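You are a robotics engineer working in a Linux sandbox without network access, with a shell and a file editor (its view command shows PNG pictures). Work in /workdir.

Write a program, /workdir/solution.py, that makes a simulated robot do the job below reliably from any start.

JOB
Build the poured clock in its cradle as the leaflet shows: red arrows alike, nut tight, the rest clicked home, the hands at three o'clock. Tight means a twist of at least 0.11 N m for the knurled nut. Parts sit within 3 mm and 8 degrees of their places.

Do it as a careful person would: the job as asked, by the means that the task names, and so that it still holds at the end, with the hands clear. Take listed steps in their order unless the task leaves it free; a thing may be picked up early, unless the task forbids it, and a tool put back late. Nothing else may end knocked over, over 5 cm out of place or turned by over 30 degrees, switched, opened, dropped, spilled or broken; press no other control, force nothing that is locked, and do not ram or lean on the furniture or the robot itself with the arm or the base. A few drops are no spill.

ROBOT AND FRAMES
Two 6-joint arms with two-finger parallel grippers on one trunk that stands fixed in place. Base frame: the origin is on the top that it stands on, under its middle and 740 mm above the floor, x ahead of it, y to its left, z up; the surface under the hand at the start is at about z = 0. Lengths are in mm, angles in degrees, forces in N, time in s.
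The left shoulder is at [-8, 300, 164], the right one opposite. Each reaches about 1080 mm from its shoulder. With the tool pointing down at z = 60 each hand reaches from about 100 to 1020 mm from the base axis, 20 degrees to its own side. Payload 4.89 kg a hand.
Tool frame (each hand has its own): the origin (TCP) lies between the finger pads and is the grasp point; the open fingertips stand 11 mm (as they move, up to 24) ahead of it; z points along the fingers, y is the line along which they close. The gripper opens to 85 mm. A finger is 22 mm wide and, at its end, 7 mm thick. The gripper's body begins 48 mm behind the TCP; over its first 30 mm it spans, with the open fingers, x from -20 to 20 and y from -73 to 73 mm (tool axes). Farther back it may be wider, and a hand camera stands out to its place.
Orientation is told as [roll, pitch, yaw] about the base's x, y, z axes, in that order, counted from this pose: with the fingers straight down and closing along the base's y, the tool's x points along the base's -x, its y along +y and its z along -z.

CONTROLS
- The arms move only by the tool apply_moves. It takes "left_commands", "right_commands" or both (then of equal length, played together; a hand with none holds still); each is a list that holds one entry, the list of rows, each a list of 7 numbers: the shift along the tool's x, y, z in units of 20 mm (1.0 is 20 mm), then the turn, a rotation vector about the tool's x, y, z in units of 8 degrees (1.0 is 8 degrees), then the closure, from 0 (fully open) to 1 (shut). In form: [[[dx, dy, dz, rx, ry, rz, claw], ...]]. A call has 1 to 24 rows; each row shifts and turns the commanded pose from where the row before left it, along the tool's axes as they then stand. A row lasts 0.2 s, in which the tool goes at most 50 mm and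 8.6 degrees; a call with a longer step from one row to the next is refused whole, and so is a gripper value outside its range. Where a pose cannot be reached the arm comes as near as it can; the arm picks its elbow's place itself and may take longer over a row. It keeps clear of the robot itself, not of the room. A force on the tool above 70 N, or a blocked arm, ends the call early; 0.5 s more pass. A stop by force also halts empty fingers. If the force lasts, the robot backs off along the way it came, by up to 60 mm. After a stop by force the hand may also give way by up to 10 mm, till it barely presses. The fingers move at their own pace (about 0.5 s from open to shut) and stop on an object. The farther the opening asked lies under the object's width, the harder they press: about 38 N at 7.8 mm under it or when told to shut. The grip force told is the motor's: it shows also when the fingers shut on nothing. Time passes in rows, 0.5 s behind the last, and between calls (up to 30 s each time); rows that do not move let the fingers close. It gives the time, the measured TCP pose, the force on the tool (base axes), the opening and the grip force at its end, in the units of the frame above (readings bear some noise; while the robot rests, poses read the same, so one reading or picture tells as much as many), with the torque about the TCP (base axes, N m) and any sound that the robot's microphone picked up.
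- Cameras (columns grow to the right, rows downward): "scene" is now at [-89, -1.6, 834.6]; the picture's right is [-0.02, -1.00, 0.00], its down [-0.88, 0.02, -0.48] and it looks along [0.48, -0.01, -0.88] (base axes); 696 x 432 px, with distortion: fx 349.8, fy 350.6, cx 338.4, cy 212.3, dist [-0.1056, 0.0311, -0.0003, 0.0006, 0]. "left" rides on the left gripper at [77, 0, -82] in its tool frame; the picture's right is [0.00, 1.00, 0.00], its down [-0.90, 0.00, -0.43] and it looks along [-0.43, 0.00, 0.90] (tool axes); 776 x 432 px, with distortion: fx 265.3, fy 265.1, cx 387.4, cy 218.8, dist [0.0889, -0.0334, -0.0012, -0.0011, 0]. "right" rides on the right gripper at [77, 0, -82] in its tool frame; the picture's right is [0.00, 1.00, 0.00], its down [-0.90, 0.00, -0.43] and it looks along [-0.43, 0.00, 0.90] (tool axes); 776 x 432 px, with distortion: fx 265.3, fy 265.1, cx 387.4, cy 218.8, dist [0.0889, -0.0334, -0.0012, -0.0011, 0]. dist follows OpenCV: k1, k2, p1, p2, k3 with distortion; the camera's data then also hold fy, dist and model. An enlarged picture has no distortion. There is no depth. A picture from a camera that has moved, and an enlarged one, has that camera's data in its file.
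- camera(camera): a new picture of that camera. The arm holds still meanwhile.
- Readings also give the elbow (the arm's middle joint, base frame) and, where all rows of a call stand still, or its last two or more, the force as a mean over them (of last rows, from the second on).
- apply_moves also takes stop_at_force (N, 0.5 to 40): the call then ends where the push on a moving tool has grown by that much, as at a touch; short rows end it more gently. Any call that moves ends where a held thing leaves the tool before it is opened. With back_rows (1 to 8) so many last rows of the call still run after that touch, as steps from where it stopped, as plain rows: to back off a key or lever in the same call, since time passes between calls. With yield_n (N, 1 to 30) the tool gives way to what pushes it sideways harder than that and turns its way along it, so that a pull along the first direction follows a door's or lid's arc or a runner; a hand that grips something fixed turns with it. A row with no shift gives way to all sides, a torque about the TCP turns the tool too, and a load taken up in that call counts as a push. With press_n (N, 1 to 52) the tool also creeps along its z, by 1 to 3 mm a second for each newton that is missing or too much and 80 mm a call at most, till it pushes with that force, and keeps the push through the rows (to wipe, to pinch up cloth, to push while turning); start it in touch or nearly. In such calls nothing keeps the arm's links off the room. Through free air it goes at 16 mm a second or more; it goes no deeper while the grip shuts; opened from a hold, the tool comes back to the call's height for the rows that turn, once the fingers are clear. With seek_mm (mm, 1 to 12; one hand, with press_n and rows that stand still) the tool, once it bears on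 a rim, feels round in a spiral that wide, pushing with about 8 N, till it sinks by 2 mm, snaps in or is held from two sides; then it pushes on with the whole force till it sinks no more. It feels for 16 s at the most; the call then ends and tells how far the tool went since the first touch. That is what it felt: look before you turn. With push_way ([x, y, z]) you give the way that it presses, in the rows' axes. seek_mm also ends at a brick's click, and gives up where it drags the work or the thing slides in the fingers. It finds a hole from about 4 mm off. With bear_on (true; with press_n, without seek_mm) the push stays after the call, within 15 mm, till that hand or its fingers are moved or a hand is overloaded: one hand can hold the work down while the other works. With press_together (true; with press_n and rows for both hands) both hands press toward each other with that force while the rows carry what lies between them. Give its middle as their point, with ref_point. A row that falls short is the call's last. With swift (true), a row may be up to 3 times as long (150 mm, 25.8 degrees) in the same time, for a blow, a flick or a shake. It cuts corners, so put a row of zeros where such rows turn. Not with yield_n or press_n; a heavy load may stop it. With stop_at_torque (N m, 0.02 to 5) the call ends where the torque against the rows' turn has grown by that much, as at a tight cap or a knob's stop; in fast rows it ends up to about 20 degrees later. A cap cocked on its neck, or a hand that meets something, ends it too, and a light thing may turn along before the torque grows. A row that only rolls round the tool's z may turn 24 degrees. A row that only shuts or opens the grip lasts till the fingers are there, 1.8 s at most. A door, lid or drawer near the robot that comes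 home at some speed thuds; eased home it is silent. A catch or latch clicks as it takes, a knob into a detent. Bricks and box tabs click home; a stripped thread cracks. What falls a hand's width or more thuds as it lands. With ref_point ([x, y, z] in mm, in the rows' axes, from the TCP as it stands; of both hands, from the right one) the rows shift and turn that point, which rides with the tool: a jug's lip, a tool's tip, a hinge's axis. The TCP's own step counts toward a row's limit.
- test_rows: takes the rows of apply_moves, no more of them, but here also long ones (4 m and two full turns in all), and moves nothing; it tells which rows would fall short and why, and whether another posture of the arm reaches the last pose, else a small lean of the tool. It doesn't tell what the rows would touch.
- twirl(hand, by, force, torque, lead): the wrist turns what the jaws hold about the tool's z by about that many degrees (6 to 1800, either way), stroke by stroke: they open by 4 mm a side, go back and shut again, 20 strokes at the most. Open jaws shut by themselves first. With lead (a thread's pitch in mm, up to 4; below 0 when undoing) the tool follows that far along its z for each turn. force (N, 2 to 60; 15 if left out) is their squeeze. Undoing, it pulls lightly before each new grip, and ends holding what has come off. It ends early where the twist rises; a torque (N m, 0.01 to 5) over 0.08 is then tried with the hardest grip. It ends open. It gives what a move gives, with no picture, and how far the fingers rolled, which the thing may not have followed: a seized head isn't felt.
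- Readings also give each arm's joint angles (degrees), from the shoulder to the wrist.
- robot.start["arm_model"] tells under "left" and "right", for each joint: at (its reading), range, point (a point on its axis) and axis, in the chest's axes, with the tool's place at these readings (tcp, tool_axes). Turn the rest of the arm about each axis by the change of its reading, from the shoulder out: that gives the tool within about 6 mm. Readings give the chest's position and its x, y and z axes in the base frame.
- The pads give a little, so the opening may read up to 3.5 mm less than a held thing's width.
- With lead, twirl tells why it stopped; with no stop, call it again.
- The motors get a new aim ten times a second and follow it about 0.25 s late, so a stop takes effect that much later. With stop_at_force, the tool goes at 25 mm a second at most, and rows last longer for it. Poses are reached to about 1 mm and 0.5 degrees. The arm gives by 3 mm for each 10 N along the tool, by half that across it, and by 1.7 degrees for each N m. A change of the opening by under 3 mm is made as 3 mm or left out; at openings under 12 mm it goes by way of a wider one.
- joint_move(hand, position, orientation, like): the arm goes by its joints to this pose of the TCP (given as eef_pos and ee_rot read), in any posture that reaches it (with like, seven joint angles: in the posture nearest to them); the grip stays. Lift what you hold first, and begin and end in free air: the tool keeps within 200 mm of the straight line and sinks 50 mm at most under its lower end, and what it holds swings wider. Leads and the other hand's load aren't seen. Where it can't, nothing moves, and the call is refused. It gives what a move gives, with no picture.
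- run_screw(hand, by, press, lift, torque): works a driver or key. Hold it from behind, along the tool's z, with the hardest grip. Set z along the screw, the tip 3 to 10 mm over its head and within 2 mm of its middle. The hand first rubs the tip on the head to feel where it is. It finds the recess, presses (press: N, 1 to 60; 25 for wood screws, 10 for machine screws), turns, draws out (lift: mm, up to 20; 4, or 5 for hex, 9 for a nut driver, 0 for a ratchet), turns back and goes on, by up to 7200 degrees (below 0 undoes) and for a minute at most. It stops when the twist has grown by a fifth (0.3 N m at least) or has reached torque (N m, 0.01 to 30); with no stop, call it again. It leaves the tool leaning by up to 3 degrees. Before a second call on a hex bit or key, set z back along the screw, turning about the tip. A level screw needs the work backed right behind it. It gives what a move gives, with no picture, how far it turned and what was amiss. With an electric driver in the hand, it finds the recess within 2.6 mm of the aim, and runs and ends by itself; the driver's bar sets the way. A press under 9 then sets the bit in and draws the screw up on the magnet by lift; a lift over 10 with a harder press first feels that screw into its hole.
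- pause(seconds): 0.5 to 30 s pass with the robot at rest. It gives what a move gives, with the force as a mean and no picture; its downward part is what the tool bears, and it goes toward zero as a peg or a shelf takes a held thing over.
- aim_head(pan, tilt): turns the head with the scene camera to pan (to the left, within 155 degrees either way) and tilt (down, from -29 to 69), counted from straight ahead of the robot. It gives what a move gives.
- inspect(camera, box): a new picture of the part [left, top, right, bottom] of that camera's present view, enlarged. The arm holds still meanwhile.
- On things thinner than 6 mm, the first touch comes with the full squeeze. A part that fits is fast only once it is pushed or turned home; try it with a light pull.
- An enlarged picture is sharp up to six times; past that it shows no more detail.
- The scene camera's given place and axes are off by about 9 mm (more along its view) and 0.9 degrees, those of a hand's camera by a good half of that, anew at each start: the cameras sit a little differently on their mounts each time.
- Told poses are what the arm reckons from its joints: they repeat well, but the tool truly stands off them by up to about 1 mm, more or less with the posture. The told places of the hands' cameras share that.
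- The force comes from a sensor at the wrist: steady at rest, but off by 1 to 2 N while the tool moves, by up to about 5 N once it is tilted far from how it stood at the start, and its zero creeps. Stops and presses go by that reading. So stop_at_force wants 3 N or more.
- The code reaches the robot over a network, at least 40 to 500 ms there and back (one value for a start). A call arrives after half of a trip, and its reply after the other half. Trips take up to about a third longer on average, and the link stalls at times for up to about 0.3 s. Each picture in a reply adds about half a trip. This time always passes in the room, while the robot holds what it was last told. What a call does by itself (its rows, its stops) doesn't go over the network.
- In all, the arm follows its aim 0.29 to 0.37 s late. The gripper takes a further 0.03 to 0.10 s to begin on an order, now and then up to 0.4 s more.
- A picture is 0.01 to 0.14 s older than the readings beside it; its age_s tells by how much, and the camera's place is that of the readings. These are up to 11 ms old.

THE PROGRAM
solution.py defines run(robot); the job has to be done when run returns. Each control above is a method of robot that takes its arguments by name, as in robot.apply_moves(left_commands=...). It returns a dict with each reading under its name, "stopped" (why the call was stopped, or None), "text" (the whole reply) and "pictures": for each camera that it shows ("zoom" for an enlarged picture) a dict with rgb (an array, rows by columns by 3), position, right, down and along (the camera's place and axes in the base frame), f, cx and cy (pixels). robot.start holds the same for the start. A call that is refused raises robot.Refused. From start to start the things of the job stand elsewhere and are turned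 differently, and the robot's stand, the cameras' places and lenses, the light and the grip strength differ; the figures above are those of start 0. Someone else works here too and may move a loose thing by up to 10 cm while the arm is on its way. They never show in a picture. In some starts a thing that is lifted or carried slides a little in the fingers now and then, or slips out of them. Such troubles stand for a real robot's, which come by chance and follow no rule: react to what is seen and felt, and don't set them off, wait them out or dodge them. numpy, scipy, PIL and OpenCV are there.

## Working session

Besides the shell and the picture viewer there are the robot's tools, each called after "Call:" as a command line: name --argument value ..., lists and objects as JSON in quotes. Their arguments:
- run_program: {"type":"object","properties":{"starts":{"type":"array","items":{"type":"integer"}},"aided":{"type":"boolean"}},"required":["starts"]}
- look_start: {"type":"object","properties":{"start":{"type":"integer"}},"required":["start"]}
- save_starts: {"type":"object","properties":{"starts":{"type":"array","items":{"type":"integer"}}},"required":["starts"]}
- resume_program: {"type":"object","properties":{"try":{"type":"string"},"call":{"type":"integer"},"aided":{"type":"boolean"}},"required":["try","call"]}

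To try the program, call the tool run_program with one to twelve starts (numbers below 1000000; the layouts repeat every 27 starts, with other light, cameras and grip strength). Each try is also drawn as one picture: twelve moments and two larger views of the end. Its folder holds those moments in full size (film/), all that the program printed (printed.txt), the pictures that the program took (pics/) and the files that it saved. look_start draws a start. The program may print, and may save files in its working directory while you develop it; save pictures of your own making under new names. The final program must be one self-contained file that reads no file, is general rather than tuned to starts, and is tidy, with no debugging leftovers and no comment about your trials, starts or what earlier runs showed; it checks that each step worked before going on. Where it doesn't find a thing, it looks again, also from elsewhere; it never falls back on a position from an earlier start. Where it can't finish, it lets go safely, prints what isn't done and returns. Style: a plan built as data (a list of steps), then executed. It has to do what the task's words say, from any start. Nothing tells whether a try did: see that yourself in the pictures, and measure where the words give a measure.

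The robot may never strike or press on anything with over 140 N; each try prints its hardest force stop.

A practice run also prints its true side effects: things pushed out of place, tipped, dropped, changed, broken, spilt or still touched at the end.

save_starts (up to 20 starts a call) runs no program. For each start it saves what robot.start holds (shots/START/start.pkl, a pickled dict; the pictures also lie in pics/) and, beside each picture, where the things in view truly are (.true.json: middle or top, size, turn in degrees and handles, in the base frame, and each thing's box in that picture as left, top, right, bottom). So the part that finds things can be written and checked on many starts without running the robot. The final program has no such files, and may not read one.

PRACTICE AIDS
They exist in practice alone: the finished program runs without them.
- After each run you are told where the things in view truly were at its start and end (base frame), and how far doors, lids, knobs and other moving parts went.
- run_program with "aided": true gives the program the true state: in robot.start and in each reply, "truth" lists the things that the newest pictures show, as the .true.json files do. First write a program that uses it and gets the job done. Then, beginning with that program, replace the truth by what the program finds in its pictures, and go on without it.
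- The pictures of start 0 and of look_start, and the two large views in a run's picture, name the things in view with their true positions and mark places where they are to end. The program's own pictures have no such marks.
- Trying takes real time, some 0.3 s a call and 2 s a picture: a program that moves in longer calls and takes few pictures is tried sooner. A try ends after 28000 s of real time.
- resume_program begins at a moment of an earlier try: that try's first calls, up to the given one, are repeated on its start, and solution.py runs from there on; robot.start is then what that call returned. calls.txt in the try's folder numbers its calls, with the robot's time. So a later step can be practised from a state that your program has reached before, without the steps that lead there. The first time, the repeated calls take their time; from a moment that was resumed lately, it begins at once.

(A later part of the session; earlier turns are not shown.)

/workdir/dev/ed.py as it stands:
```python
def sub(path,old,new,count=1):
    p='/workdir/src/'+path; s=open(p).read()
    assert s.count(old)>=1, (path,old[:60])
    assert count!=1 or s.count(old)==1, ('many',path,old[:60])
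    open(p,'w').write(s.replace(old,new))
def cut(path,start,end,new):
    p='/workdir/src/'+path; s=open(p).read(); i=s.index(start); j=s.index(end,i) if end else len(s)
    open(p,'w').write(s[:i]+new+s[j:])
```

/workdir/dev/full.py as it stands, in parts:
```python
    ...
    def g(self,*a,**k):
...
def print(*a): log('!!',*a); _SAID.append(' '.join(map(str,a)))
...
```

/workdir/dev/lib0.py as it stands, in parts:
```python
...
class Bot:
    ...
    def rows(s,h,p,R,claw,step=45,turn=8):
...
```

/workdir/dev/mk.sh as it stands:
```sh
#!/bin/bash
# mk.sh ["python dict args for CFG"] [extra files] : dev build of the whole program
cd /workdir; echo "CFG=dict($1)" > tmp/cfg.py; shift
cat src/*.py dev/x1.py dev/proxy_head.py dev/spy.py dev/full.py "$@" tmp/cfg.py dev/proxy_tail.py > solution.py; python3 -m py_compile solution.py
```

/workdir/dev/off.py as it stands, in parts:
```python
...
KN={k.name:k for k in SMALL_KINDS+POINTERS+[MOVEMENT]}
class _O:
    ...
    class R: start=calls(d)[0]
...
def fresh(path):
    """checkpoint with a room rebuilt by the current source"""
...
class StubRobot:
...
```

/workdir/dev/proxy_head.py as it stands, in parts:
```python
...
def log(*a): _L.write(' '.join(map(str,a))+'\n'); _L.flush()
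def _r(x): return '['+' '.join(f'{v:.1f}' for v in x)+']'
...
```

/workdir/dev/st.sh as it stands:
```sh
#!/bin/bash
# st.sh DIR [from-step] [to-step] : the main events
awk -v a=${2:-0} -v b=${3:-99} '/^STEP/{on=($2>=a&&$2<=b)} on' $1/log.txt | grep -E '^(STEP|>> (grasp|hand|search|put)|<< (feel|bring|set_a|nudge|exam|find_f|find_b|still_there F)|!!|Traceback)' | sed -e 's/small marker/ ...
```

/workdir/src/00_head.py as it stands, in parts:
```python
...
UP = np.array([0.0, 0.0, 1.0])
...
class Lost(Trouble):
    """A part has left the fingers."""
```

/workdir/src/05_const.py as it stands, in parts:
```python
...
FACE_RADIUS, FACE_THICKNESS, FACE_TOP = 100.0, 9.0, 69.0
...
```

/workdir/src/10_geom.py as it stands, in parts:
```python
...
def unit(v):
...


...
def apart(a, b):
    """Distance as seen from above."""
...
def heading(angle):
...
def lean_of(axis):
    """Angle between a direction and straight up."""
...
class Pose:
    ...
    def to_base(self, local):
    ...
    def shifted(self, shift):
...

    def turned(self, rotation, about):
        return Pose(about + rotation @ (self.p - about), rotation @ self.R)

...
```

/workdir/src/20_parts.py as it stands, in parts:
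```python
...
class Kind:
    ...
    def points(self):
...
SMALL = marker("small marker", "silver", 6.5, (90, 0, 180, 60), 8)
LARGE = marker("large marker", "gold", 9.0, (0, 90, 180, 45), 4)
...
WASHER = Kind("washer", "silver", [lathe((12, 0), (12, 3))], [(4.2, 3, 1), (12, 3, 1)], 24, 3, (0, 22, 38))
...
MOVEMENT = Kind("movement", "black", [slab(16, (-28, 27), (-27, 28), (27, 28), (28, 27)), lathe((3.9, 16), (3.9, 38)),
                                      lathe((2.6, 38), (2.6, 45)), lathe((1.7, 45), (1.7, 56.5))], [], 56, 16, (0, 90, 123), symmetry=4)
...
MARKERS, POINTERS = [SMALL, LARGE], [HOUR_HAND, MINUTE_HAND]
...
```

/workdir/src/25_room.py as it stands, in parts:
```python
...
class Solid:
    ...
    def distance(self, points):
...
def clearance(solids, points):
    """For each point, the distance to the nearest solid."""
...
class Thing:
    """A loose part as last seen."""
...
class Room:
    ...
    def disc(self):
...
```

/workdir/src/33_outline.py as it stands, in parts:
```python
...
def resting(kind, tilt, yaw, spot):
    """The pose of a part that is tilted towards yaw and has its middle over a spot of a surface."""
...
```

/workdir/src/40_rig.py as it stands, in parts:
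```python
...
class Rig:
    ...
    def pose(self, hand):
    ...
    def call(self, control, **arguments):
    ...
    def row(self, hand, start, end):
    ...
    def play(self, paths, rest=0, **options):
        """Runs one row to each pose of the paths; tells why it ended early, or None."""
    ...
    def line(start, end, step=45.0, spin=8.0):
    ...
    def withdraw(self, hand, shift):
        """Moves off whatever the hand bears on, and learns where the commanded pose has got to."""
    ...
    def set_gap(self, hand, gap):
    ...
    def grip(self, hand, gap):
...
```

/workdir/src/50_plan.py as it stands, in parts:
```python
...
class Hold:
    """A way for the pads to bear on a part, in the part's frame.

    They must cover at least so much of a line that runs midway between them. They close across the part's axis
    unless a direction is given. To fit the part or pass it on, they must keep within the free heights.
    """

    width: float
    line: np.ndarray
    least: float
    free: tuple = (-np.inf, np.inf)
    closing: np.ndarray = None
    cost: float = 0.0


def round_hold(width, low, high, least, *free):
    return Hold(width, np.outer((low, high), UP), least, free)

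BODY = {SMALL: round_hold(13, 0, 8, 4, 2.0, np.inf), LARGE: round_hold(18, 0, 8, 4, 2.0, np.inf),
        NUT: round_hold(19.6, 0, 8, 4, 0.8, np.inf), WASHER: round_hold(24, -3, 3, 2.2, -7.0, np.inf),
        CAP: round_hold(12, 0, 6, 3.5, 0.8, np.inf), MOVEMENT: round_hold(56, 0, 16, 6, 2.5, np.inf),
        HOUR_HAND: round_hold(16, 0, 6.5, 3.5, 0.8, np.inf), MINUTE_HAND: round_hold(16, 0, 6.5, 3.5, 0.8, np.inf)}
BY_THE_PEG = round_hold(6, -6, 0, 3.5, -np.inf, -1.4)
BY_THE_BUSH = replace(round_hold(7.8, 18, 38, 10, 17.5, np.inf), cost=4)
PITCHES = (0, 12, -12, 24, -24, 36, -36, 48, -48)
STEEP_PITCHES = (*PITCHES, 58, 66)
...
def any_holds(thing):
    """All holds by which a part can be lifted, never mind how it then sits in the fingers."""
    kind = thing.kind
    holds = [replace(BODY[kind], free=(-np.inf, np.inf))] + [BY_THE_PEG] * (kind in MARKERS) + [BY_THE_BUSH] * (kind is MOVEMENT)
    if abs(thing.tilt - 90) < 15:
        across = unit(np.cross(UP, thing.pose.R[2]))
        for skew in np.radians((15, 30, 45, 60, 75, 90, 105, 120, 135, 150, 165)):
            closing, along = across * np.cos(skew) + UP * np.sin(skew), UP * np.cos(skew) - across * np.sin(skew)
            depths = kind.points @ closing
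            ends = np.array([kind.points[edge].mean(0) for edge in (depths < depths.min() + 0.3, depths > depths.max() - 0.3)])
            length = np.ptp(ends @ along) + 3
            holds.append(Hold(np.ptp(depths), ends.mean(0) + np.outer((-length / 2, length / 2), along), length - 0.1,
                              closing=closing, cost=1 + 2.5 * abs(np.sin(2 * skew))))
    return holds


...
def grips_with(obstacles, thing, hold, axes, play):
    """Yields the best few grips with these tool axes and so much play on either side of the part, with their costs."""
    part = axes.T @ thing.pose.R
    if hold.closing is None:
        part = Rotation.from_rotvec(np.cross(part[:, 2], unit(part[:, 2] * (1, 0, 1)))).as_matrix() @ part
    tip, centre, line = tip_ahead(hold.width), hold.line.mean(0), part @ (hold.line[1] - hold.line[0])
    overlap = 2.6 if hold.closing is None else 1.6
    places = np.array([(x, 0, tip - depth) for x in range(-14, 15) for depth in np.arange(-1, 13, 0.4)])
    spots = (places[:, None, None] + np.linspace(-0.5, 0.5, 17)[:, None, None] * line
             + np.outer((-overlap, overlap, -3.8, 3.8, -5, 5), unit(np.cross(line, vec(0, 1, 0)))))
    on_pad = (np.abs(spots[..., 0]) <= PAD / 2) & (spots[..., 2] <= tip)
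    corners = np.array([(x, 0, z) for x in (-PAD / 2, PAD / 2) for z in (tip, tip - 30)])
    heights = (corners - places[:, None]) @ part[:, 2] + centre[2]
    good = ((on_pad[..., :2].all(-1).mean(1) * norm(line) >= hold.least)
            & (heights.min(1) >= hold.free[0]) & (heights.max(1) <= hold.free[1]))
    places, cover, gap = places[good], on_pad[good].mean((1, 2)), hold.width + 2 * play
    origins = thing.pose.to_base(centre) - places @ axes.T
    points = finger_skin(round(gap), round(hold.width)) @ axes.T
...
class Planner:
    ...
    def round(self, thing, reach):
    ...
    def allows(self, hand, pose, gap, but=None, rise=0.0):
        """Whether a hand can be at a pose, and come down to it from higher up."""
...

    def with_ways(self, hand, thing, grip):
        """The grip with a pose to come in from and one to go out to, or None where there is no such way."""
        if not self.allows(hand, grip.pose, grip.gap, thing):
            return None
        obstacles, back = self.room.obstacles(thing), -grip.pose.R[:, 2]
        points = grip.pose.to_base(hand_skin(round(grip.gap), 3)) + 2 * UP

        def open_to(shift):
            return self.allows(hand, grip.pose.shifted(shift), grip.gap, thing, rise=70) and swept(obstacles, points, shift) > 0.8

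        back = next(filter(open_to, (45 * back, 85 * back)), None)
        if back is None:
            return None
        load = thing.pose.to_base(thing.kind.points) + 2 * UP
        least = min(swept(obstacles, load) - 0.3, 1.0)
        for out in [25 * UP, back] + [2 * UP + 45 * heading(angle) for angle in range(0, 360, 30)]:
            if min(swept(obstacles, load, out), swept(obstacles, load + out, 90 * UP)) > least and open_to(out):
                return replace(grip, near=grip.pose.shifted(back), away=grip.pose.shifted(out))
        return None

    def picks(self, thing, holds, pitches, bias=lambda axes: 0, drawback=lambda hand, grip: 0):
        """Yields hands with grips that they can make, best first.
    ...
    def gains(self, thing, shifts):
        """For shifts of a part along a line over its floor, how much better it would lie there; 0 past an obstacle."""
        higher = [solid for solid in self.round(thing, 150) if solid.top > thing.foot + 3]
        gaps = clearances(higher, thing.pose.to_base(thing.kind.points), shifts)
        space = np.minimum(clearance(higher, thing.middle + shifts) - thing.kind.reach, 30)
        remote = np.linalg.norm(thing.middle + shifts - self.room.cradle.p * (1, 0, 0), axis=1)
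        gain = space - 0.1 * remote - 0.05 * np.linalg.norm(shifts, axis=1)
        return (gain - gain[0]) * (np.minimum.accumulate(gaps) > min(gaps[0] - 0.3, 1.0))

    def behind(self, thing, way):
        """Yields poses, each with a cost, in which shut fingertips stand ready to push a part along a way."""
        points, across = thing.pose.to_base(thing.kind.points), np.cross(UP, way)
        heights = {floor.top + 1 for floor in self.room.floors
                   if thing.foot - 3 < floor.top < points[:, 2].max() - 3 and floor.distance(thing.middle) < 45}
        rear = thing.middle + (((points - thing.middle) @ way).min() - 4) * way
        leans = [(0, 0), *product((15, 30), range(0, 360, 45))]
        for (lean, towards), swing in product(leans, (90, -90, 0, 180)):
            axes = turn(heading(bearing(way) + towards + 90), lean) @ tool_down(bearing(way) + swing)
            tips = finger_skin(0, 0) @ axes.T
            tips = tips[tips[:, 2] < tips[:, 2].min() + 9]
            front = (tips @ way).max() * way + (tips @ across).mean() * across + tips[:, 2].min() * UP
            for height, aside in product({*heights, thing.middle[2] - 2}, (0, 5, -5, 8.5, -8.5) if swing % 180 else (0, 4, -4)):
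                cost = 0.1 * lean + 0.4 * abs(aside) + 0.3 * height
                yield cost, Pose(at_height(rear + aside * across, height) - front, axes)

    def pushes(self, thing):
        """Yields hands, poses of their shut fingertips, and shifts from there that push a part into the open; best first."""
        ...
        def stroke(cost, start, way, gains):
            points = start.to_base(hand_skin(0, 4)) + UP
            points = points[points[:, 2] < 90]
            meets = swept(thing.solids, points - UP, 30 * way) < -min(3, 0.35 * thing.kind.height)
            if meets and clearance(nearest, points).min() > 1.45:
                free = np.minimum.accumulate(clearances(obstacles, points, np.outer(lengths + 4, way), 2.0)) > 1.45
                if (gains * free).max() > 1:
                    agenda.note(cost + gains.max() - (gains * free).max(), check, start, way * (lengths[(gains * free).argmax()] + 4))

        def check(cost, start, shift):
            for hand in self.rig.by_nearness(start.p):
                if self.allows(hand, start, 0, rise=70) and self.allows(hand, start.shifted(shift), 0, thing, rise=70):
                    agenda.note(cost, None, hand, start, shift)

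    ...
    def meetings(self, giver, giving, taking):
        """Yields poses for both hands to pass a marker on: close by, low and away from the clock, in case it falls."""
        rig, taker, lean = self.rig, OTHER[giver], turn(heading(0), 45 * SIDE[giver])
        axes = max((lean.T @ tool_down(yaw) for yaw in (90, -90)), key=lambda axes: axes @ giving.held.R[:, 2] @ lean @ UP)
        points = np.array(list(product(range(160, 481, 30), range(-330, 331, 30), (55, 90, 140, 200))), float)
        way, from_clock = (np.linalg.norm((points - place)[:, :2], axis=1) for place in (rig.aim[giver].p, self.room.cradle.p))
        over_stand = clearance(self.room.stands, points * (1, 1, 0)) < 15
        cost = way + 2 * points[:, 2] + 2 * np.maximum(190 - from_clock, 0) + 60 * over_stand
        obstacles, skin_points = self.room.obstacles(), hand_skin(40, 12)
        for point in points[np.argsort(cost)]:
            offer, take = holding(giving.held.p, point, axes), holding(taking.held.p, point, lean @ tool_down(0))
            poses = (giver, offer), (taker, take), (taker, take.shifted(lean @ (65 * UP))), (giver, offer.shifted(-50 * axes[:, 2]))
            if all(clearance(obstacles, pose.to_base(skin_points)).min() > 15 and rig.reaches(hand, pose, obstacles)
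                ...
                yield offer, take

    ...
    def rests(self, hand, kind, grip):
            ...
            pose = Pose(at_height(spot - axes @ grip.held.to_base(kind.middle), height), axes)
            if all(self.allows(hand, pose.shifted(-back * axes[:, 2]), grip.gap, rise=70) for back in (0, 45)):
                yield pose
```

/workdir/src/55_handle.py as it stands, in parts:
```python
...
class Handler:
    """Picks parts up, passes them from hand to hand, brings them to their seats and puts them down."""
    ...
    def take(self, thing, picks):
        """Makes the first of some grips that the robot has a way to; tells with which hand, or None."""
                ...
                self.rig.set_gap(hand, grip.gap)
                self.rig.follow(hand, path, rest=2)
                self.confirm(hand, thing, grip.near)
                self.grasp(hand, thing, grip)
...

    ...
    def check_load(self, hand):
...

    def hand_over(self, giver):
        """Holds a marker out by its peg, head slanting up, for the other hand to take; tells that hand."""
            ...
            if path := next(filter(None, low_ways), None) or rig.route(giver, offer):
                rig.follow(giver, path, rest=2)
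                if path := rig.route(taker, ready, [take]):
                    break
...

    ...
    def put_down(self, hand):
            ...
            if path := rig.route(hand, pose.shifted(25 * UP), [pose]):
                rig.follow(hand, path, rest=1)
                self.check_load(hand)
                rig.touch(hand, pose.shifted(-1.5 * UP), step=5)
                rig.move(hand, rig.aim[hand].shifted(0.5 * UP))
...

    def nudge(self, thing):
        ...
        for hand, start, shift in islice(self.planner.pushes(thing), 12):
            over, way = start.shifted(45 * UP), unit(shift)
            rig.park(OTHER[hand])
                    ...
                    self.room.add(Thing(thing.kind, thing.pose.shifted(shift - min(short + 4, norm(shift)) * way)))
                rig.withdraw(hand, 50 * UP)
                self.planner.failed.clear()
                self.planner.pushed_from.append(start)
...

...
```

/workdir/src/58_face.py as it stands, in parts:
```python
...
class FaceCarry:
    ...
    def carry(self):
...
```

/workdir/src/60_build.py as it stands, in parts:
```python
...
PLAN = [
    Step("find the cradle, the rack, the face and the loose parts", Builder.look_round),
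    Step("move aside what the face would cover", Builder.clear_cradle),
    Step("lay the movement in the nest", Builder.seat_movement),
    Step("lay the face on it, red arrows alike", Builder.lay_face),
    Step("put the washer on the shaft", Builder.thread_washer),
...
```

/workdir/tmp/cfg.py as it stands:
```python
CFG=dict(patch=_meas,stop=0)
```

```bash
cd /workdir; cat > tmp/x.py <<'EOF'
from ed import *
sub('50_plan.py','''    They must cover at least so much of a line that runs midway between them. They close across the part's axis
    unless a direction is given. To fit the part or pass it on, they must keep within the free heights.
''','''    They must cover at least so much of a line that runs midway between them, and overlap it on both sides. They close
    across the part's axis unless a direction is given. To fit the part or pass it on, they must keep within the free heights.
''')
sub('50_plan.py','''    cost: float = 0.0


def round_hold''','''    cost: float = 0.0
    overlap: float = 2.6


def round_hold''')
sub('50_plan.py','''PITCHES = (0, 12,''','''WITH_THE_CORNERS = replace(round_hold(24, 0, 3, 1.1, -np.inf, np.inf), cost=5, overlap=0.8)
PITCHES = (0, 12,''')
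sub('50_plan.py','''    holds = [replace(BODY[kind], free=(-np.inf, np.inf))] + [BY_THE_PEG] * (kind in MARKERS) + [BY_THE_BUSH] * (kind is MOVEMENT)
''','''    further = {SMALL: [BY_THE_PEG], LARGE: [BY_THE_PEG], MOVEMENT: [BY_THE_BUSH], WASHER: [WITH_THE_CORNERS]}
    holds = [replace(BODY[kind], free=(-np.inf, np.inf)), *further.get(kind, [])]
''')
sub('50_plan.py','''cost=1 + 2.5 * abs(np.sin(2 * skew))))''','''cost=1 + 2.5 * abs(np.sin(2 * skew)), overlap=1.6))''')
sub('50_plan.py','''    overlap = 2.6 if hold.closing is None else 1.6
''','')
sub('50_plan.py','np.outer((-overlap, overlap,','np.outer((-hold.overlap, hold.overlap,')
EOF
dev/py ../tmp/x.py
cat > tmp/z.py <<'EOF'
from off import *
from multiprocessing import Pool
rig,room,pl,b=fresh('/workdir/runs/035_start83'); rig.robot=StubRobot(); room.things=[]
print(room.cradle.p)
def one(a):
    kn,tilt,r,ang=a; k=KN[kn]; t0=time.time()
    t=Thing(k,resting(k,tilt,37*ang,room.cradle.p+r*heading(ang)+9*UP))
    if min(s.distance(t.pose.to_base(k.points)).min() for s in room.cradle_parts)<0: return '.'
    if next(pl.picks(t,any_holds(t),STEEP_PITCHES),None): return 'g'
    return 'p' if next(pl.pushes(t),None) else 'X'
with Pool(2) as p:
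  for kn,tilt in (('washer',0),('small marker',90),('nut',0)):
    for r in (95,85,75,65):
        t0=time.time(); print(kn,r,''.join(p.map(one,[(kn,tilt,r,a) for a in range(-178,180,30)],1)),round(time.time()-t0),flush=True)
EOF
timeout 570 dev/py ../tmp/z.py; ls runs/035_start83 | head -20
```

```text
[359.51  59.97   0.  ]
washer 95 XXXXXgXXggXX 116
washer 85 XXXXXXXXXXXX 115
washer 75 XXXXXXXXXX.X 119
washer 65 XXXXXXXXXXXX 110
calls.txt
cp_0.pkl
cp_143.pkl
cp_259.pkl
cp_284.pkl
cp_322.pkl
film.png
ident.pkl
log.txt
printed.txt
solution.py
```

```bash
cd /workdir; cat > tmp/z.py <<'EOF'
from off import *
from multiprocessing import Pool
rig,room,pl,b=fresh('/workdir/runs/035_start83'); rig.robot=StubRobot(); room.things=[]
def one(a):
    kn,tilt,r,ang=a; k=KN[kn]; t0=time.time()
    t=Thing(k,resting(k,tilt,37*ang,room.cradle.p+r*heading(ang)+9*UP))
    if min(s.distance(t.pose.to_base(k.points)).min() for s in room.cradle_parts)<0: return '.'
    if g:=next(pl.picks(t,any_holds(t),STEEP_PITCHES),None): return str(int(lean_of(-g[1].pose.R[:,2])//10))
    return 'p' if next(pl.pushes(t),None) else 'X'
with Pool(2) as p:
  for kn,tilt in (('washer',0),('small marker',90)):
    for r in (95,85,75):
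        t0=time.time(); print(kn,r,''.join(p.map(one,[(kn,tilt,r,a) for a in range(-170,180,60)],1)),round(time.time()-t0),flush=True)
EOF
timeout 570 dev/py ../tmp/z.py; dev/st.sh runs/035_start83 4 4 | head -20
```

```text
washer 95 XX6X6X 52
washer 85 XX6X6X 51
washer 75 X.6X6X 48
small marker 95 224222 15
small marker 85 XX5X5X 54
small marker 75 XX6X6X 54
STEP 4 322 put the washer on the shaft real785 cpu101
ex washer [408.4 -221.0 12.4] t36 b-91 fit0.81 16s
>> grasp right washer [408.4 -221.0 12.4] t36 b-91 fit0.81 w24.0 gap33 skew0.0 lean36 held[1.0 0.0 24.8] at[408.1 -233.9
!! a part slipped out of the fingers
>> search washer
ex sm [217.7 -316.8 6.4] t90 b69 fit0.66 16s
ex sm [467.4 178.3 6.4] t90 b23 fit0.59 22s
ex sm [161.1 45.7 6.3] t90 b-123 fit0.54 8s
ex sm [199.5 -5.5 6.5] t89 b105 fit0.44 7s
ex sm [154.5 -16.6 6.4] t90 b-123 fit0.52 7s
ex sm [199.5 -79.6 6.5] t90 b-90 fit0.67 16s
ex sm [184.3 122.3 6.6] t90 b121 fit0.65 18s
ex sm [158.9 179.7 6.4] t90 b61 fit0.51 6s
ex None 34s
>> search washer
ex sm [159.0 179.9 6.3] t90 b61 fit0.53 10s
>> search washer
Traceback (most recent call last):
```

```bash
cd /workdir; grep -B4 -A1 "left the tool" runs/035_start83/log.txt | cut -c1-260 | head -20; for d in runs/033_* runs/035_* runs/032_*; do grep -h "left the tool" $d/log.txt | sed "s|^|${d#runs/} |" | cut -c1-230; done
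```

```text
339 apply t=560.2  R1 p[408.2 -233.9 31.7] r[0.0 -36.3 88.8] F[-0.5 0.0 -0.7] g24.0/36 
340 apply t=561.8  R4 p[408.2 -234.0 56.9] r[0.0 -36.3 88.8] F[-0.6 0.9 -1.7] g24.0/36 
>> bring_over 
341 test_ t=  every row is in reach
342 apply t=565.1  R20 p[380.7 -55.9 151.9] r[11.8 -7.9 33.3] F[0.0 0.1 -0.5] g0.0/30 heard: thud|stopped in row 12 (right hand): the held thing left the tool; the commanded pose is now the measured one
!! put the washer on the shaft: a part slipped out of the fingers
033_start74 552 apply t=1180.0  L9 p[173.8 52.7 145.1] r[0.2 -0.2 2.4] F[0.9 -0.2 0.4] g0.0/29 heard: thud|hardest press of base, trunk or arm so far: 53 N|stops so far: 1|stopped in row 5 (left hand): the held thing left the tool
033_start74 715 apply t=1576.7  R21 p[351.2 150.0 53.6] r[0.1 -6.1 0.2] F[1.4 0.5 -0.3] g0.0/29 hardest press of base, trunk or arm so far: 53 N|stops so far: 1|stopped in row 21 (right hand): the held thing left the tool; the com
033_start76 632 apply t=1359.9  R18 p[295.7 -177.0 60.1] r[8.9 7.1 -37.5] F[1.2 -0.1 -0.8] g0.0/31 stopped in row 5 (right hand): the held thing left the tool; the commanded pose is now the measured one
033_start76 947 apply t=2001.3  L15 p[487.9 257.7 142.4] r[0.0 -0.3 17.6] F[0.0 -0.2 -0.4] g0.0/31 stopped in row 4 (left hand): the held thing left the tool; the commanded pose is now the measured one
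033_start80 410 apply t=776.4  R1 p[406.3 -183.8 34.8] r[0.2 -35.8 89.6] F[-1.0 -3.5 6.4] g20.5/0 stopped in row 1 (right hand): the held thing left the tool; the commanded pose is now the measured one
033_start95 518 apply t=1008.4  L24 p[472.2 284.4 60.3] r[-15.5 -10.1 -31.9] F[0.1 -1.1 -0.4] g0.0/26 stopped in row 15 (left hand): the held thing left the tool; the commanded pose is now the measured one
033_start95 707 apply t=1384.5  R4 p[463.2 -162.1 54.2] r[0.2 0.2 110.6] F[-0.6 1.2 1.3] g0.0/29 stopped in row 4 (right hand): the held thing left the tool; the commanded pose is now the measured one
033_start95 830 apply t=1619.2  L24 p[247.7 -193.9 60.3] r[-17.7 -0.4 -0.8] F[-1.0 -0.4 -0.5] g0.0/29 stopped in row 12 (left hand): the held thing left the tool; the commanded pose is now the measured one
033_start95 936 apply t=1810.6  R3 p[392.5 -249.8 107.1] r[0.5 60.3 0.6] F[1.1 2.1 3.3] g0.0/29 heard: thud|stopped in row 1 (right hand): the held thing left the tool; the commanded pose is now the measured one
033_start97 609 apply t=1447.4  R23 p[464.4 -280.4 60.1] r[20.1 16.0 -37.0] F[-0.5 -2.3 0.1] g0.0/26 stopped in row 13 (right hand): the held thing left the tool; the commanded pose is now the measured one
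033_start97 757 apply t=1806.0  L9 p[277.9 -1.8 60.5] r[-0.1 42.7 90.2] F[-0.2 -1.8 1.1] g0.0/25 stopped in row 7 (left hand): the held thing left the tool; the commanded pose is now the measured one
035_start107 462 apply t=771.0  R20 p[398.9 -133.3 145.9] r[8.5 -28.6 73.3] F[0.7 -0.2 0.3] g0.0/29 heard: thud|stopped in row 5 (right hand): the held thing left the tool; the commanded pose is now the measured one
035_start81 746 apply t=1391.8  L11 p[426.0 -63.2 144.7] r[-38.3 -0.4 0.0] F[-0.4 1.4 -0.9] g0.0/26 stopped in row 4 (left hand): the held thing left the tool; the commanded pose is now the measured one
035_start83 342 apply t=565.1  R20 p[380.7 -55.9 151.9] r[11.8 -7.9 33.3] F[0.0 0.1 -0.5] g0.0/30 heard: thud|stopped in row 12 (right hand): the held thing left the tool; the commanded pose is now the measured one
035_start89 507 apply t=974.1  R4 p[393.7 -252.1 52.6] r[-0.1 0.0 0.0] F[-0.6 1.2 -1.9] g0.0/30 stopped in row 4 (right hand): the held thing left the tool; the commanded pose is now the measured one
032_start66 966 apply t=1862.0  L21 p[448.9 14.0 109.6] r[-6.1 -3.8 -31.2] F[0.2 0.2 0.7] g0.0/27 stopped in row 5 (left hand): the held thing left the tool; the commanded pose is now the measured one
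032_start68 585 apply t=1134.0  R13 p[311.6 -219.0 59.6] r[-4.0 37.1 -97.0] F[-0.2 -1.7 0.6] g0.0/27 stopped in row 10 (right hand): the held thing left the tool; the commanded pose is now the measured one
032_start68 1227 apply t=2275.9  R4 p[129.1 -19.7 49.9] r[-0.2 0.2 55.8] F[0.7 -0.6 0.6] g0.0/26 stopped in row 4 (right hand): the held thing left the tool; the commanded pose is now the measured one
032_start69 621 apply t=1214.0  R17 p[482.8 -248.7 59.7] r[12.8 23.6 -60.2] F[-1.4 1.4 1.7] g0.0/28 stopped in row 10 (right hand): the held thing left the tool; the commanded pose is now the measured one
032_start69 868 apply t=1713.0  L18 p[152.0 -177.8 51.3] r[0.0 18.0 -0.1] F[-2.0 -0.3 0.4] g0.0/27 stopped in row 18 (left hand): the held thing left the tool; the commanded pose is now the measured one
032_start69 909 apply t=1790.1  L24 p[169.7 120.0 109.8] r[-0.6 -3.6 -82.0] F[-2.5 -0.9 0.2] g0.0/28 stopped in row 5 (left hand): the held thing left the tool; the commanded pose is now the measured one
032_start70 340 apply t=553.9  L13 p[482.1 358.4 126.4] r[0.1 0.3 -148.7] F[2.5 0.4 -0.4] g60.0/0 R13 p[299.4 250.5 125.5] r[0.0 0.7 29.7] F[-1.4 -0.3 -1.3] g62.9/0 stopped in row 5 (right hand): the held thing left the tool; the 
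```

```bash
cd /workdir; cat > tmp/x.py <<'EOF'
from ed import *
sub('50_plan.py','''    They must cover at least so much of a line that runs midway between them, and overlap it on both sides. They close
    across the part's axis unless a direction is given. To fit the part or pass it on, they must keep within the free heights.
''','''    They must cover at least so much of a line that runs midway between them. They close across the part's axis
    unless a direction is given. To fit the part or pass it on, they must keep within the free heights.
''')
sub('50_plan.py','''    cost: float = 0.0
    overlap: float = 2.6
''','''    cost: float = 0.0
''')
sub('50_plan.py','''WITH_THE_CORNERS = replace(round_hold(24, 0, 3, 1.1, -np.inf, np.inf), cost=5, overlap=0.8)
''','')
sub('50_plan.py','''    further = {SMALL: [BY_THE_PEG], LARGE: [BY_THE_PEG], MOVEMENT: [BY_THE_BUSH], WASHER: [WITH_THE_CORNERS]}
    holds = [replace(BODY[kind], free=(-np.inf, np.inf)), *further.get(kind, [])]
''','''    holds = [replace(BODY[kind], free=(-np.inf, np.inf))] + [BY_THE_PEG] * (kind in MARKERS) + [BY_THE_BUSH] * (kind is MOVEMENT)
''')
sub('50_plan.py','''cost=1 + 2.5 * abs(np.sin(2 * skew)), overlap=1.6))''','''cost=1 + 2.5 * abs(np.sin(2 * skew))))''')
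sub('50_plan.py','''    places = np.array([(x, 0, tip - depth)''','''    overlap = 2.6 if hold.closing is None else 1.6
    places = np.array([(x, 0, tip - depth)''')
sub('50_plan.py','np.outer((-hold.overlap, hold.overlap,','np.outer((-overlap, overlap,')
# cover-aware gains, steeper pushes
sub('50_plan.py','''        space = np.minimum(clearance(higher, thing.middle + shifts) - thing.kind.reach, 30)
''','''        shade = [replace(disc, half=FACE_RADIUS * 2 * UP) for disc in self.room.disc if disc.top > thing.foot + 3]
        space = np.minimum(clearance(higher + shade, thing.middle + shifts) - thing.kind.reach, 30)
''')
sub('50_plan.py','''        leans = [(0, 0), *product((15, 30), range(0, 360, 45))]
''','''        leans = [(0, 0), *product((15, 30, 45, 62), range(0, 360, 45))]
''')
sub('50_plan.py','''tips[:, 2].min() + 9]''','''tips[:, 2].min() + min(np.ptp(points[:, 2]), 9)]''')
EOF
dev/py ../tmp/x.py
cat > tmp/z.py <<'EOF'
from off import *
from multiprocessing import Pool
rig,room,pl,b=fresh('/workdir/runs/035_start83'); rig.robot=StubRobot(); room.things=[]
def one(a):
    kn,tilt,r,ang=a; k=KN[kn]; t0=time.time()
    t=Thing(k,resting(k,tilt,37*ang,room.cradle.p+r*heading(ang)+9*UP))
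    if min(s.distance(t.pose.to_base(k.points)).min() for s in room.cradle_parts)<0: return '.'
    g=next(pl.pushes(t),None)
    return f'l{lean_of(-g[1].R[:,2]):.0f}r{apart(t.middle+g[2]-4*unit(g[2]),room.cradle.p):.0f}' if g else 'X'
with Pool(2) as p:
  for kn,tilt in (('washer',0),('small marker',90)):
    for r in (95,85,75):
        t0=time.time(); print(kn,r,' '.join(p.map(one,[(kn,tilt,r,a) for a in range(-170,180,60)],1)),round(time.time()-t0),flush=True)
EOF
timeout 570 dev/py ../tmp/z.py
```

```text
washer 95 X X X X X X 28
washer 85 X X X X X X 33
washer 75 X . X X X X 35
small marker 95 X X X X X X 92
small marker 85 X X X X X X 96
small marker 75 X X X X X X 113
```

```bash
cd /workdir; sed -n 50,113p src/10_geom.py; cat > tmp/x.py <<'EOF'
from ed import *
sub('50_plan.py','''                if self.allows(hand, start, 0, rise=70) and self.allows(hand, start.shifted(shift), 0, thing, rise=70):
''','''                if self.lets_in(hand, start, 0) and self.lets_in(hand, start.shifted(shift), 0, thing):
''')
sub('50_plan.py','''    def with_ways(self''','''    def lets_in(self, hand, pose, gap, but=None):
        """Whether a hand can come to a pose along its fingers, and leave it that way."""
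        return self.allows(hand, pose, gap, but) and self.allows(hand, pose.backed(45), gap, but, rise=70)

    def with_ways(self''')
sub('50_plan.py','''            if all(self.allows(hand, pose.shifted(-back * axes[:, 2]), grip.gap, rise=70) for back in (0, 45)):
''','''            if self.lets_in(hand, pose, grip.gap):
''')
sub('50_plan.py','''(taker, take.shifted(lean @ (65 * UP))), (giver, offer.shifted(-50 * axes[:, 2]))''','''(taker, take.backed(65)), (giver, offer.backed(50))''')
sub('10_geom.py','''    def turned(self''','''    def backed(self, length):
        return self.shifted(-length * self.R[:, 2])

    def turned(self''')
sub('55_handle.py','over, way = start.shifted(45 * UP), unit(shift)','over, way = start.backed(45), unit(shift)')
sub('55_handle.py','''                rig.withdraw(hand, 50 * UP)
                self.planner.failed.clear()''','''                rig.withdraw(hand, over.p - start.p)
                self.planner.failed.clear()''')
EOF
dev/py ../tmp/x.py; timeout 570 dev/py ../tmp/z.py
```

```text
def lean_of(axis):
    """Angle between a direction and straight up."""
    return float(np.degrees(np.arccos(np.clip(axis[2], -1, 1))))


def tool_down(yaw):
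    """Tool axes with the fingers straight down and the hand camera looking towards yaw."""
    return turn(UP, yaw) @ np.diag([-1.0, 1.0, -1.0])


def tool_axes(yaw, pitch=0.0):
    """As tool_down, with the gripper's body leaning towards yaw by pitch (away from it if negative)."""
    return turn(heading(yaw + 90), pitch) @ tool_down(yaw)


def lean_and_yaw(axes):
    """Splits tool axes into a rotation vector that leans the tool and the yaw before leaning."""
    back = -axes[:, 2]
    lean = unit(np.cross(UP, back) + 1e-9 * heading(0)) * lean_of(back)
    return lean, bearing(-Rotation.from_rotvec(-lean, degrees=True).apply(axes[:, 0]))


@dataclass
class Pose:
    p: np.ndarray
    R: np.ndarray

    def to_base(self, local):
        return np.asarray(local, float) @ self.R.T + self.p

    def to_local(self, points):
        return (np.asarray(points, float) - self.p) @ self.R

    def shifted(self, shift):
        return Pose(self.p + shift, self.R)

    def turned(self, rotation, about):
        return Pose(about + rotation @ (self.p - about), rotation @ self.R)

    @property
    def yaw(self):
        return bearing(self.R[:, 0])


def flat_pose(centre, yaw):
    return Pose(np.asarray(centre, float), turn(UP, yaw))


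def holding(local, point, axes):
    """The tool pose with these axes that puts a point of the tool on a point of the room."""
    return Pose(point - axes @ local, axes)


def between(start, end, share):
    change = Rotation.from_rotvec(turn_between(start.R, end.R) * share, degrees=True)
    return Pose(start.p + (end.p - start.p) * share, start.R @ change.as_matrix())


def nearest_on(path, pose):
    """The pose on a path's last stretches that lies nearest to a pose."""
    poses = [between(a, b, share) for a, b in zip(path[-4:], path[-4:][1:]) for share in np.linspace(0, 1, 41)]
    return min(poses, key=lambda on: norm(on.p - pose.p) + norm(turn_between(on.R, pose.R)))


washer 95 X X X X X X 32
washer 85 X X X X X X 38
washer 75 X . X X X X 34
small marker 95 l62r112 l45r140 l45r126 X l45r140 X 80
small marker 85 X X X X l62r92 X 100
small marker 75 X X X X l62r81 X 119
```

```bash
cd /workdir; cat > tmp/x.py <<'EOF'
from ed import *
sub('50_plan.py','floor.top < points[:, 2].max() - 3 and','floor.top < points[:, 2].max() - 2.3 and')
sub('50_plan.py','-min(3, 0.35 * thing.kind.height)','-min(3, 0.3 * thing.kind.height)')
EOF
dev/py ../tmp/x.py; sed -i "s/(('washer',0),('small marker',90))/(('washer',0),)/; s/for r in (95,85,75)/for r in (100,95,85)/" tmp/z.py; timeout 570 dev/py ../tmp/z.py
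```

```text
washer 100 l45r131 l45r145 l62r144 l30r131 l62r144 l30r136 51
washer 95 l62r103 l45r140 l45r126 X l45r140 X 76
washer 85 X X X X l62r89 X 88
```

```bash
cd /workdir; cat src/35_spot.py
```

```text
def blueness(rgb):
    tone = shades(rgb)
    return tone[..., 2] - tone[..., 0]


def face_from_markers(view, face):
    """Refines the face's pose on the large markers, which are the least blue places near their sockets; or None."""
    heads = []
    for socket in SOCKETS[::3]:
        plan = Plan(view, Pose(face.to_base(socket + 7 * UP), face.R), 24, 0.4)
        heads.append(peak_near(plan, disc_mean(np.clip(-blueness(plan.rgb), -0.4, 0.0), 9.2 / plan.step), plan.frame.p, 12))
    twelve, three, six, nine = heads
    found = flat_pose(at_height(np.mean(heads, 0), face.p[2]), bearing(twelve - six + np.cross(UP, three - nine)))
    return found if max(map(apart, heads, found.to_base(SOCKETS[::3]))) < 2.5 else None


def cradle_in(view, around, half, step=3.0):
    """Rough centre of the cradle: a bluish plate with a pale nest in it and the pale table round it."""
    plan = Plan(view, around, half, step)
    tone = blueness(plan.rgb)
    response = disc_mean(tone, 98 / step, 60 / step) - np.maximum(disc_mean(tone, 24 / step), disc_mean(tone, 125 / step, 110 / step))
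    return plan.points[np.unravel_index(response.argmax(), response.shape)] if response.max() > 0.15 else None


def nest_yaw(view, rough):
    """Refines the cradle's yaw on the outer and inner edges of the nest's corners."""
    def tones(yaw, off):
        side = [(way * along, reach + off, NEST_TOP) for reach in (28.8, 34) for along in np.arange(18, reach - 1, 0.5) for way in (-1, 1)]
        return shades(view.sample(np.concatenate([flat_pose(rough.p, yaw + angle).to_base(side) for angle in range(0, 360, 90)])))

    def contrast(yaw):
        return sum(np.tanh(np.linalg.norm(tones(yaw, off) - tones(yaw, -off), axis=-1) / 0.4).mean() for off in (0.5, 1, 1.5))

    return max(rough.yaw + np.arange(-10, 10.1, 0.2), key=contrast)


def cradle_from(view, around):
    """The cradle's pose from the rim of its plate, its red arrow and its nest, or None."""
    centre = cradle_in(view, flat_pose(around, 0), 170)
    if centre is None:
        return None
    for reach in (24, 4):
        centre, radius, share = fit_circle(view, flat_pose(centre, 0), PLATE_RADIUS, -1, reach, blueness)
    plan = Plan(view, flat_pose(centre, 0), 105, 0.5)
    red = cv2.GaussianBlur(redness(plan.rgb), (0, 0), 1) * (np.abs(np.linalg.norm(plan.points - centre, axis=-1) - 86) < 16)
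    arrow = plan.points[red > 0.65 * red.max()]
    if share < 0.55 or abs(radius - PLATE_RADIUS) > 1.5 or red.max() < 0.45 or len(arrow) < 50 or arrow.std(0).max() > 9:
        return None
    rough = flat_pose(at_height(centre, 0), bearing(arrow.mean(0) - centre))
    return flat_pose(rough.p, nest_yaw(view, rough))


def leaflet_in(view, around):
    """The middle of the leaflet's foot, where the table's yellow ends along a line of its width, or None."""
    plan = Plan(view, around, (70, 320), 2.0)
    tone = cv2.GaussianBlur(blueness(plan.rgb), (0, 0), 1)
    paper = np.clip((tone - np.median(tone[:10])) / 0.2, 0, 1) * plan.seen
    step = np.zeros_like(paper)
    step[8:-2] = paper[10:] - (paper[6:-4] + paper[:-10]) / 2
    foot, score = match_pattern(plan, step, np.outer(np.linspace(-LEAFLET_HALF, LEAFLET_HALF, 85), heading(90)), range(-8, 9))
    return foot if score > 0.85 else None


def blade_in(view, kind, hub):
    """By how much the white blade of a clock's hand is turned away from the x of its hub's frame, or None."""
    corners = kind.pieces[1][3::4]
    along = np.arange(16, corners[-1, 0] - 3)
    edge = np.column_stack([along, np.interp(along, *corners[:, :2].T), np.full(len(along), 2)])

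    def whiteness(angle, wider):
        points = np.concatenate([(edge + (0, wider, 0)) * (1, side, 1) for side in (-1, 1)])
        return shades(view.sample(flat_pose(hub.p, hub.yaw + angle).to_base(points))) @ (2, 0, -1)

    angles = np.arange(-45, 45.1, 0.5)
    scores = np.array([np.tanh((whiteness(angle, -1.5) - whiteness(angle, 1.5)) / 0.15).mean() for angle in angles])
    return float(angles[scores > 0.9 * scores.max()].mean()) if scores.max() > 0.6 else None


# ---------------------------------------------------------------- finding the loose parts

LEAST_FIT = {SMALL: 0.42, HOUR_HAND: 0.38, MINUTE_HAND: 0.38, MOVEMENT: 0.42, WASHER: 0.66}


def covered(plan, view, solids, margin):
    """Where solids stand in front of a plan's plane."""
    mask = np.zeros(plan.seen.shape, np.uint8)
    for solid in solids:
        corners = solid.corners
        corners[:, 2] = np.minimum(corners[:, 2], view.camera.p[2] - 20)
        pixels = plan.pixel(view.on_level(corners, plan.frame.p[2]))[:, ::-1]
        cv2.fillConvexPoly(mask, cv2.convexHull(pixels.round().astype(np.int32)), 1)
    return cv2.distanceTransform(1 - mask, cv2.DIST_L2, 3) <= margin / plan.step


def standing_out(tones):
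    """From 0 to 1: how much each place differs from nearly all of a ring round it, as a part does and an edge does not."""
    distances = []
    for dx, dy, _ in circle(15, 24):
        shifted = cv2.warpAffine(tones, np.float32([[1, 0, dx], [0, 1, dy]]), tones.shape[1::-1], borderMode=cv2.BORDER_REPLICATE)
        distances.append(((tones - shifted) ** 2).sum(-1))
    return cv2.medianBlur(np.minimum(np.sqrt(np.partition(distances, 4, axis=0)[4]), 0.3), 5) / 0.3


@dataclass
class Blob:
    """Something that may be a part: where its line of sight passes, what it could be, and along which way it lies."""

    point: np.ndarray
    kinds: list
    yaws: list = None


class Sweep:
    """A picture searched, over the table or over the face, for places that have the size and the colour of a part."""

    def __init__(self, view, centre, walls):
        self.view = view
        self.plan = Plan(view, flat_pose(centre + 8 * UP, 0), 260, 1.2)
        self.free = (cv2.erode(self.plan.seen.astype(np.uint8), np.ones((7, 7))) > 0) & ~covered(self.plan, view, walls, 2)
        self.tones = tones_of(self.plan.rgb)
        self.black = self.unusual = np.zeros(self.free.shape, np.float32)

    def against(self, ground):
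        """Brightness, yellowness and redness over those of some ground."""
        return np.moveaxis(self.tones - np.median(self.tones[ground if ground.any() else self.plan.seen], 0), -1, 0)

    @classmethod
    def of_table(cls, view, centre, room, own):
        sweep = cls(view, at_height(centre, 0), room.walls + own)
        bright, yellow, red = sweep.against(sweep.free & ~covered(sweep.plan, view, room.stands, 5))
        pale = (yellow > -0.9) & (bright > -0.5) & ((yellow < -0.18) & (red < -0.02) | (bright > 0.12))
        sweep.black = np.float32((bright < -0.18) & (yellow < -0.3))
        sweep.unusual = standing_out(sweep.tones) * (pale | (yellow > 0.3))
        return sweep

    @classmethod
    def of_face(cls, view, room, own):
        rings = [Solid.rod(room.face, x, y, RING_RADIUS - 2, -1, 0) for x, y, _ in SOCKETS]
        sweep = cls(view, room.face.p, [solid for thing in room.fitted for solid in thing.solids] + rings + own)
        sweep.free &= covered(sweep.plan, view, room.disc, 0)
        sweep.unusual = np.clip((sweep.against(sweep.free)[1] - 0.9) / 0.3, 0, 1)
        return sweep

    def peak(self, response, least):
        cell = np.unravel_index(response.argmax(), response.shape)
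        return cell if response[cell] > least else None

    def misses(self, thing):
        """Whether a part's place is in plain sight and empty."""
        spot = self.view.on_level(thing.middle, self.plan.frame.p[2])
        near = np.linalg.norm(self.plan.points - spot, axis=-1) < min(thing.kind.reach, 20)
        signs = self.black if thing.kind is MOVEMENT else self.unusual
        return (-12 < thing.foot - self.plan.frame.p[2] < 20 and apart(spot, self.plan.frame.p) < 200
                and self.free[near].all() and signs[near].mean() < 0.15)

    def hide(self, solids):
        self.free &= ~covered(self.plan, self.view, solids, 3)

    def blobs(self, faintest):
        """Yields, for one place after the other, the blobs that it could belong to."""
        boxes = disc_mean(self.black * self.free, 22, 6) - disc_mean(self.black, 50, 42)
        while (cell := self.peak(boxes, 0.4)) is not None:
            yield [Blob(self.plan.points[cell], [MOVEMENT])]
            boxes *= self.away_from(cell) > 60
        untried = np.ones(self.free.shape, bool)
        while (cell := self.peak(untried * self.strength(), faintest)) is not None:
            yield self.long_blob(cell) + [Blob(self.plan.points[cell], SMALL_KINDS)]
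            untried &= self.away_from(cell) > 14

    def away_from(self, cell):
        return np.linalg.norm(self.plan.points - self.plan.points[cell], axis=-1)

    def strength(self):
        unusual = np.float32(self.unusual * self.free)
        return disc_mean(unusual, 4.5) + 0.1 * disc_mean(unusual, 8)

    def long_blob(self, cell):
        """The pale stretch that a place belongs to, if it is as long and as narrow as a hand of the clock."""
        near = self.away_from(cell) < 7
        alike = np.linalg.norm(self.tones - np.percentile(self.tones[near], (80, 30, 30), axis=0).diagonal(), axis=-1) < 0.25
        labels = cv2.connectedComponents(alike.astype(np.uint8))[1]
        points = self.plan.points[labels == np.bincount(labels[near], alike[near]).argmax()]
        axes = np.linalg.eigh(np.cov(points.T, bias=True))[1].T
        along = points @ axes[2]
        if not 50 < np.ptp(along) < 105 or np.ptp(points @ axes[1]) > 26:
            return []
        yaws = bearing(axes[2]) + np.add.outer((0, 180), np.arange(-6, 7, 3)).ravel()
        return [Blob(points[[along.argmin(), along.argmax()]].mean(0), POINTERS, yaws)]


def supported(room, kind, pose, view):
    """The poses along a part's line of sight in which it rests on a floor."""
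    middle, points = pose.to_base(kind.middle), pose.to_base(kind.points)
    foot, poses = points[:, 2].min(), []
    for floor in room.floors:
        shift = view.on_level(middle, middle[2] + floor.top - foot) - middle
        low = points[points[:, 2] < foot + 1] + shift
        low = np.concatenate([low, (low + low.mean(0)) / 2, [low.mean(0)]])
        if floor.distance(low).min() < 1.5 and clearance(room.floors, points + shift).min() > -3:
            if not any(abs(other.p[2] - pose.p[2] - shift[2]) < 0.1 for other in poses):
                poses.append(pose.shifted(shift))
    return poses


def identify(room, views, blob, leniency):
    """The part that fits a blob best in pictures from one or more places; None if no part fits well."""
    best = None
    for _ in range(3):
        best = max([*filter(None, [best]), *fits_near(room, views, blob)], key=lambda thing: thing.fit, default=None)
        if not best or norm(views[0].on_level(best.middle, blob.point[2]) - blob.point) < 0.45 * best.kind.reach:
            break
        blob = replace(blob, point=best.middle)
    return best if best and best.fit + leniency > LEAST_FIT.get(best.kind, 0.62) and not room.is_fitted(best) else None


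def fits_near(room, views, blob):
    """Parts whose outlines fit the pictures close to a blob."""
    spot = views[0].on_level(blob.point, room.level(blob.point) + 6) - 6 * UP
    reach = max(kind.reach for kind in blob.kinds) + 11
    scale = max(1.0, reach / 36)
    rough = [Patch(view, spot + 6 * UP, reach + 4 * i, 0.5 * scale) for i, view in enumerate(views)]
    gold = max(patch.gold for patch in rough)
    guesses = []
    for kind in room.still_loose(blob.kinds):
        if kind.colour == "gold" and gold < 0.04 or kind.colour == "silver" and gold > 0.25:
            continue
        for tilt in kind.tilts:
            yaws = yaws_of(kind, tilt) if blob.yaws is None else blob.yaws
            fits = [slide_to_fit(kind, resting(kind, tilt, yaw, spot), rough[0], 8 * scale ** 2) for yaw in yaws]
            for _, pose in sorted(fits, key=lambda fit: -fit[0])[:3]:
                guesses += [(fit_of(kind, on, rough) - unlikeliness(kind, tilt), kind, tilt, on)
                            for on in supported(room, kind, pose, views[0])]
    guesses = sorted(guesses, key=lambda guess: -guess[0])[:6]
    things = []
    for _, kind, tilt, pose in guesses:
        fine = [Patch(view, pose.to_base(kind.middle), reach - 3, 0.28 * scale) for view in views]
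        fit, pose = refine(kind, pose, fine, slack_of(kind, tilt, len(views)))
        thing = Thing(kind, pose, fit - unlikeliness(kind, tilt) / len(views), len(views) > 1)
        if abs(thing.tilt - tilt) < 20 and any(in_plain_sight(room, thing, view) and right_length(thing, view) for view in views):
            things.append(thing)
    return things


def in_plain_sight(room, thing, view):
    """Whether a picture shows all of a part, and not the red arrow or a stand's edge that looks like a washer."""
    edge_on = thing.kind is WASHER and unit(thing.pose.to_local(view.camera.p))[2] < 0.5
    arrow = redness(view.sample(thing.middle[None, None])).max() > 0.7
    return view.shows(thing.pose.to_base(thing.kind.points)).all() and not (edge_on or arrow or room.hidden(view.camera.p, thing.middle[None]))


def right_length(thing, view):
    """Whether a blade ends where it should: only that of the minute hand goes on to 65 mm from the hub."""
    if thing.kind not in POINTERS:
        return True
    line = thing.pose.to_base(np.outer(np.arange(30, 65), heading(0)) + 2 * UP)
    tones = tones_of(view.sample(line[None]))[0]
    return view.shows(line).all() and (norm(tones[:10].mean(0) - tones[-10:].mean(0)) < 0.2) == (thing.kind is MINUTE_HAND)


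def unlikeliness(kind, tilt):
    """What is taken off the fit of an attitude in which a part seldom comes to rest."""
    return 0.0 if tilt == kind.tilts[0] or kind is WASHER else 0.07 if tilt % 90 else 0.04


def slack_of(kind, tilt, views):
    leaning = 8 if tilt % 90 else 4 if kind.symmetry == 1 and views > 1 else 1
    return vec(5, 5, 0.3 if leaning == 1 else 1, leaning, leaning, 30)
```

```bash
cd /workdir; cat > tmp/x.py <<'EOF'
from ed import *
sub('55_handle.py','''    def hand_over(self, giver):''','''    def carry(self, hand, path):
        """Follows a path with a part; slowly by the face's rim, under which a falling part would else be thrown."""
        rig, poses = self.rig, []
        for start, end in zip([rig.aim[hand], *path], path):
            by_the_rim = -20 < apart((start.p + end.p) / 2, self.room.face.p) - FACE_RADIUS < 75
            poses += rig.line(start, end, 14) if by_the_rim and apart(start.p, end.p) > 14 else [end]
        rig.follow(hand, poses, rest=2)
        self.check_load(hand)

    def hand_over(self, giver):''')
sub('55_handle.py','''                rig.follow(giver, path, rest=2)
''','''                self.carry(giver, path)
''')
sub('55_handle.py','''        rig.follow(hand, path, rest=2)
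        if kind in MARKERS:''','''        self.carry(hand, path)
        if kind in MARKERS:''')
sub('55_handle.py','''                rig.follow(hand, path, rest=1)
                self.check_load(hand)
''','''                self.carry(hand, path)
''')
EOF
dev/py ../tmp/x.py
cat > dev/drop.py <<'EOF'
# ---- dev: lets go of some kinds in mid-air to practise the recovery
_carry=Handler.carry; _DROPPED={}; _RNG=[]
def _drop_carry(self,hand,path):
    rig=self.rig; kind,grip=self.loads[hand]
    if not _RNG: _RNG.append(np.random.default_rng(int(abs(sum(rig.robot.start['right_eef_pos']))*10)+CFG.get('seed',0)))
    if _DROPPED.get(kind.name,0)>=CFG['drops'].get(kind.name,0): return _carry(self,hand,path)
    _DROPPED[kind.name]=_DROPPED.get(kind.name,0)+1
    def follow(h,poses,rest=0):
        k=int(_RNG[0].integers(1,len(poses)))
        if k>18: rig.play({h:poses[:k-6]}); poses=poses[k-6:]; k=6
        ps=[rig.aim[h]]+(poses+[poses[-1]]*4)[:k+4]; rows=[]
        for i in range(len(ps)-1):
            if i==k: rig.set_gap(h,grip.hold.width+5)
            rows.append(rig.row(h,ps[i],ps[i+1]))
        log('!! DROP:',kind.name,_r(ps[k].p))
        rig.call('apply_moves',**{h+'_commands':[rows]}); rig.aim[h]=rig.pose(h); rig.grip(h,0)
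        raise Lost('let go of '+kind.name)
    rig.follow=follow
    try: _carry(self,hand,path)
    finally: del rig.follow
Handler.carry=_drop_carry
def short_plan(b):
    PLAN[:]=PLAN[:7]+PLAN[21:]
EOF
dev/mk.sh "cap=1200,patch=short_plan,drops={'washer':1,'nut':1,'hour hand':1,'minute hand':1,'cap':1}" dev/drop.py
```

```text
(no output)
```

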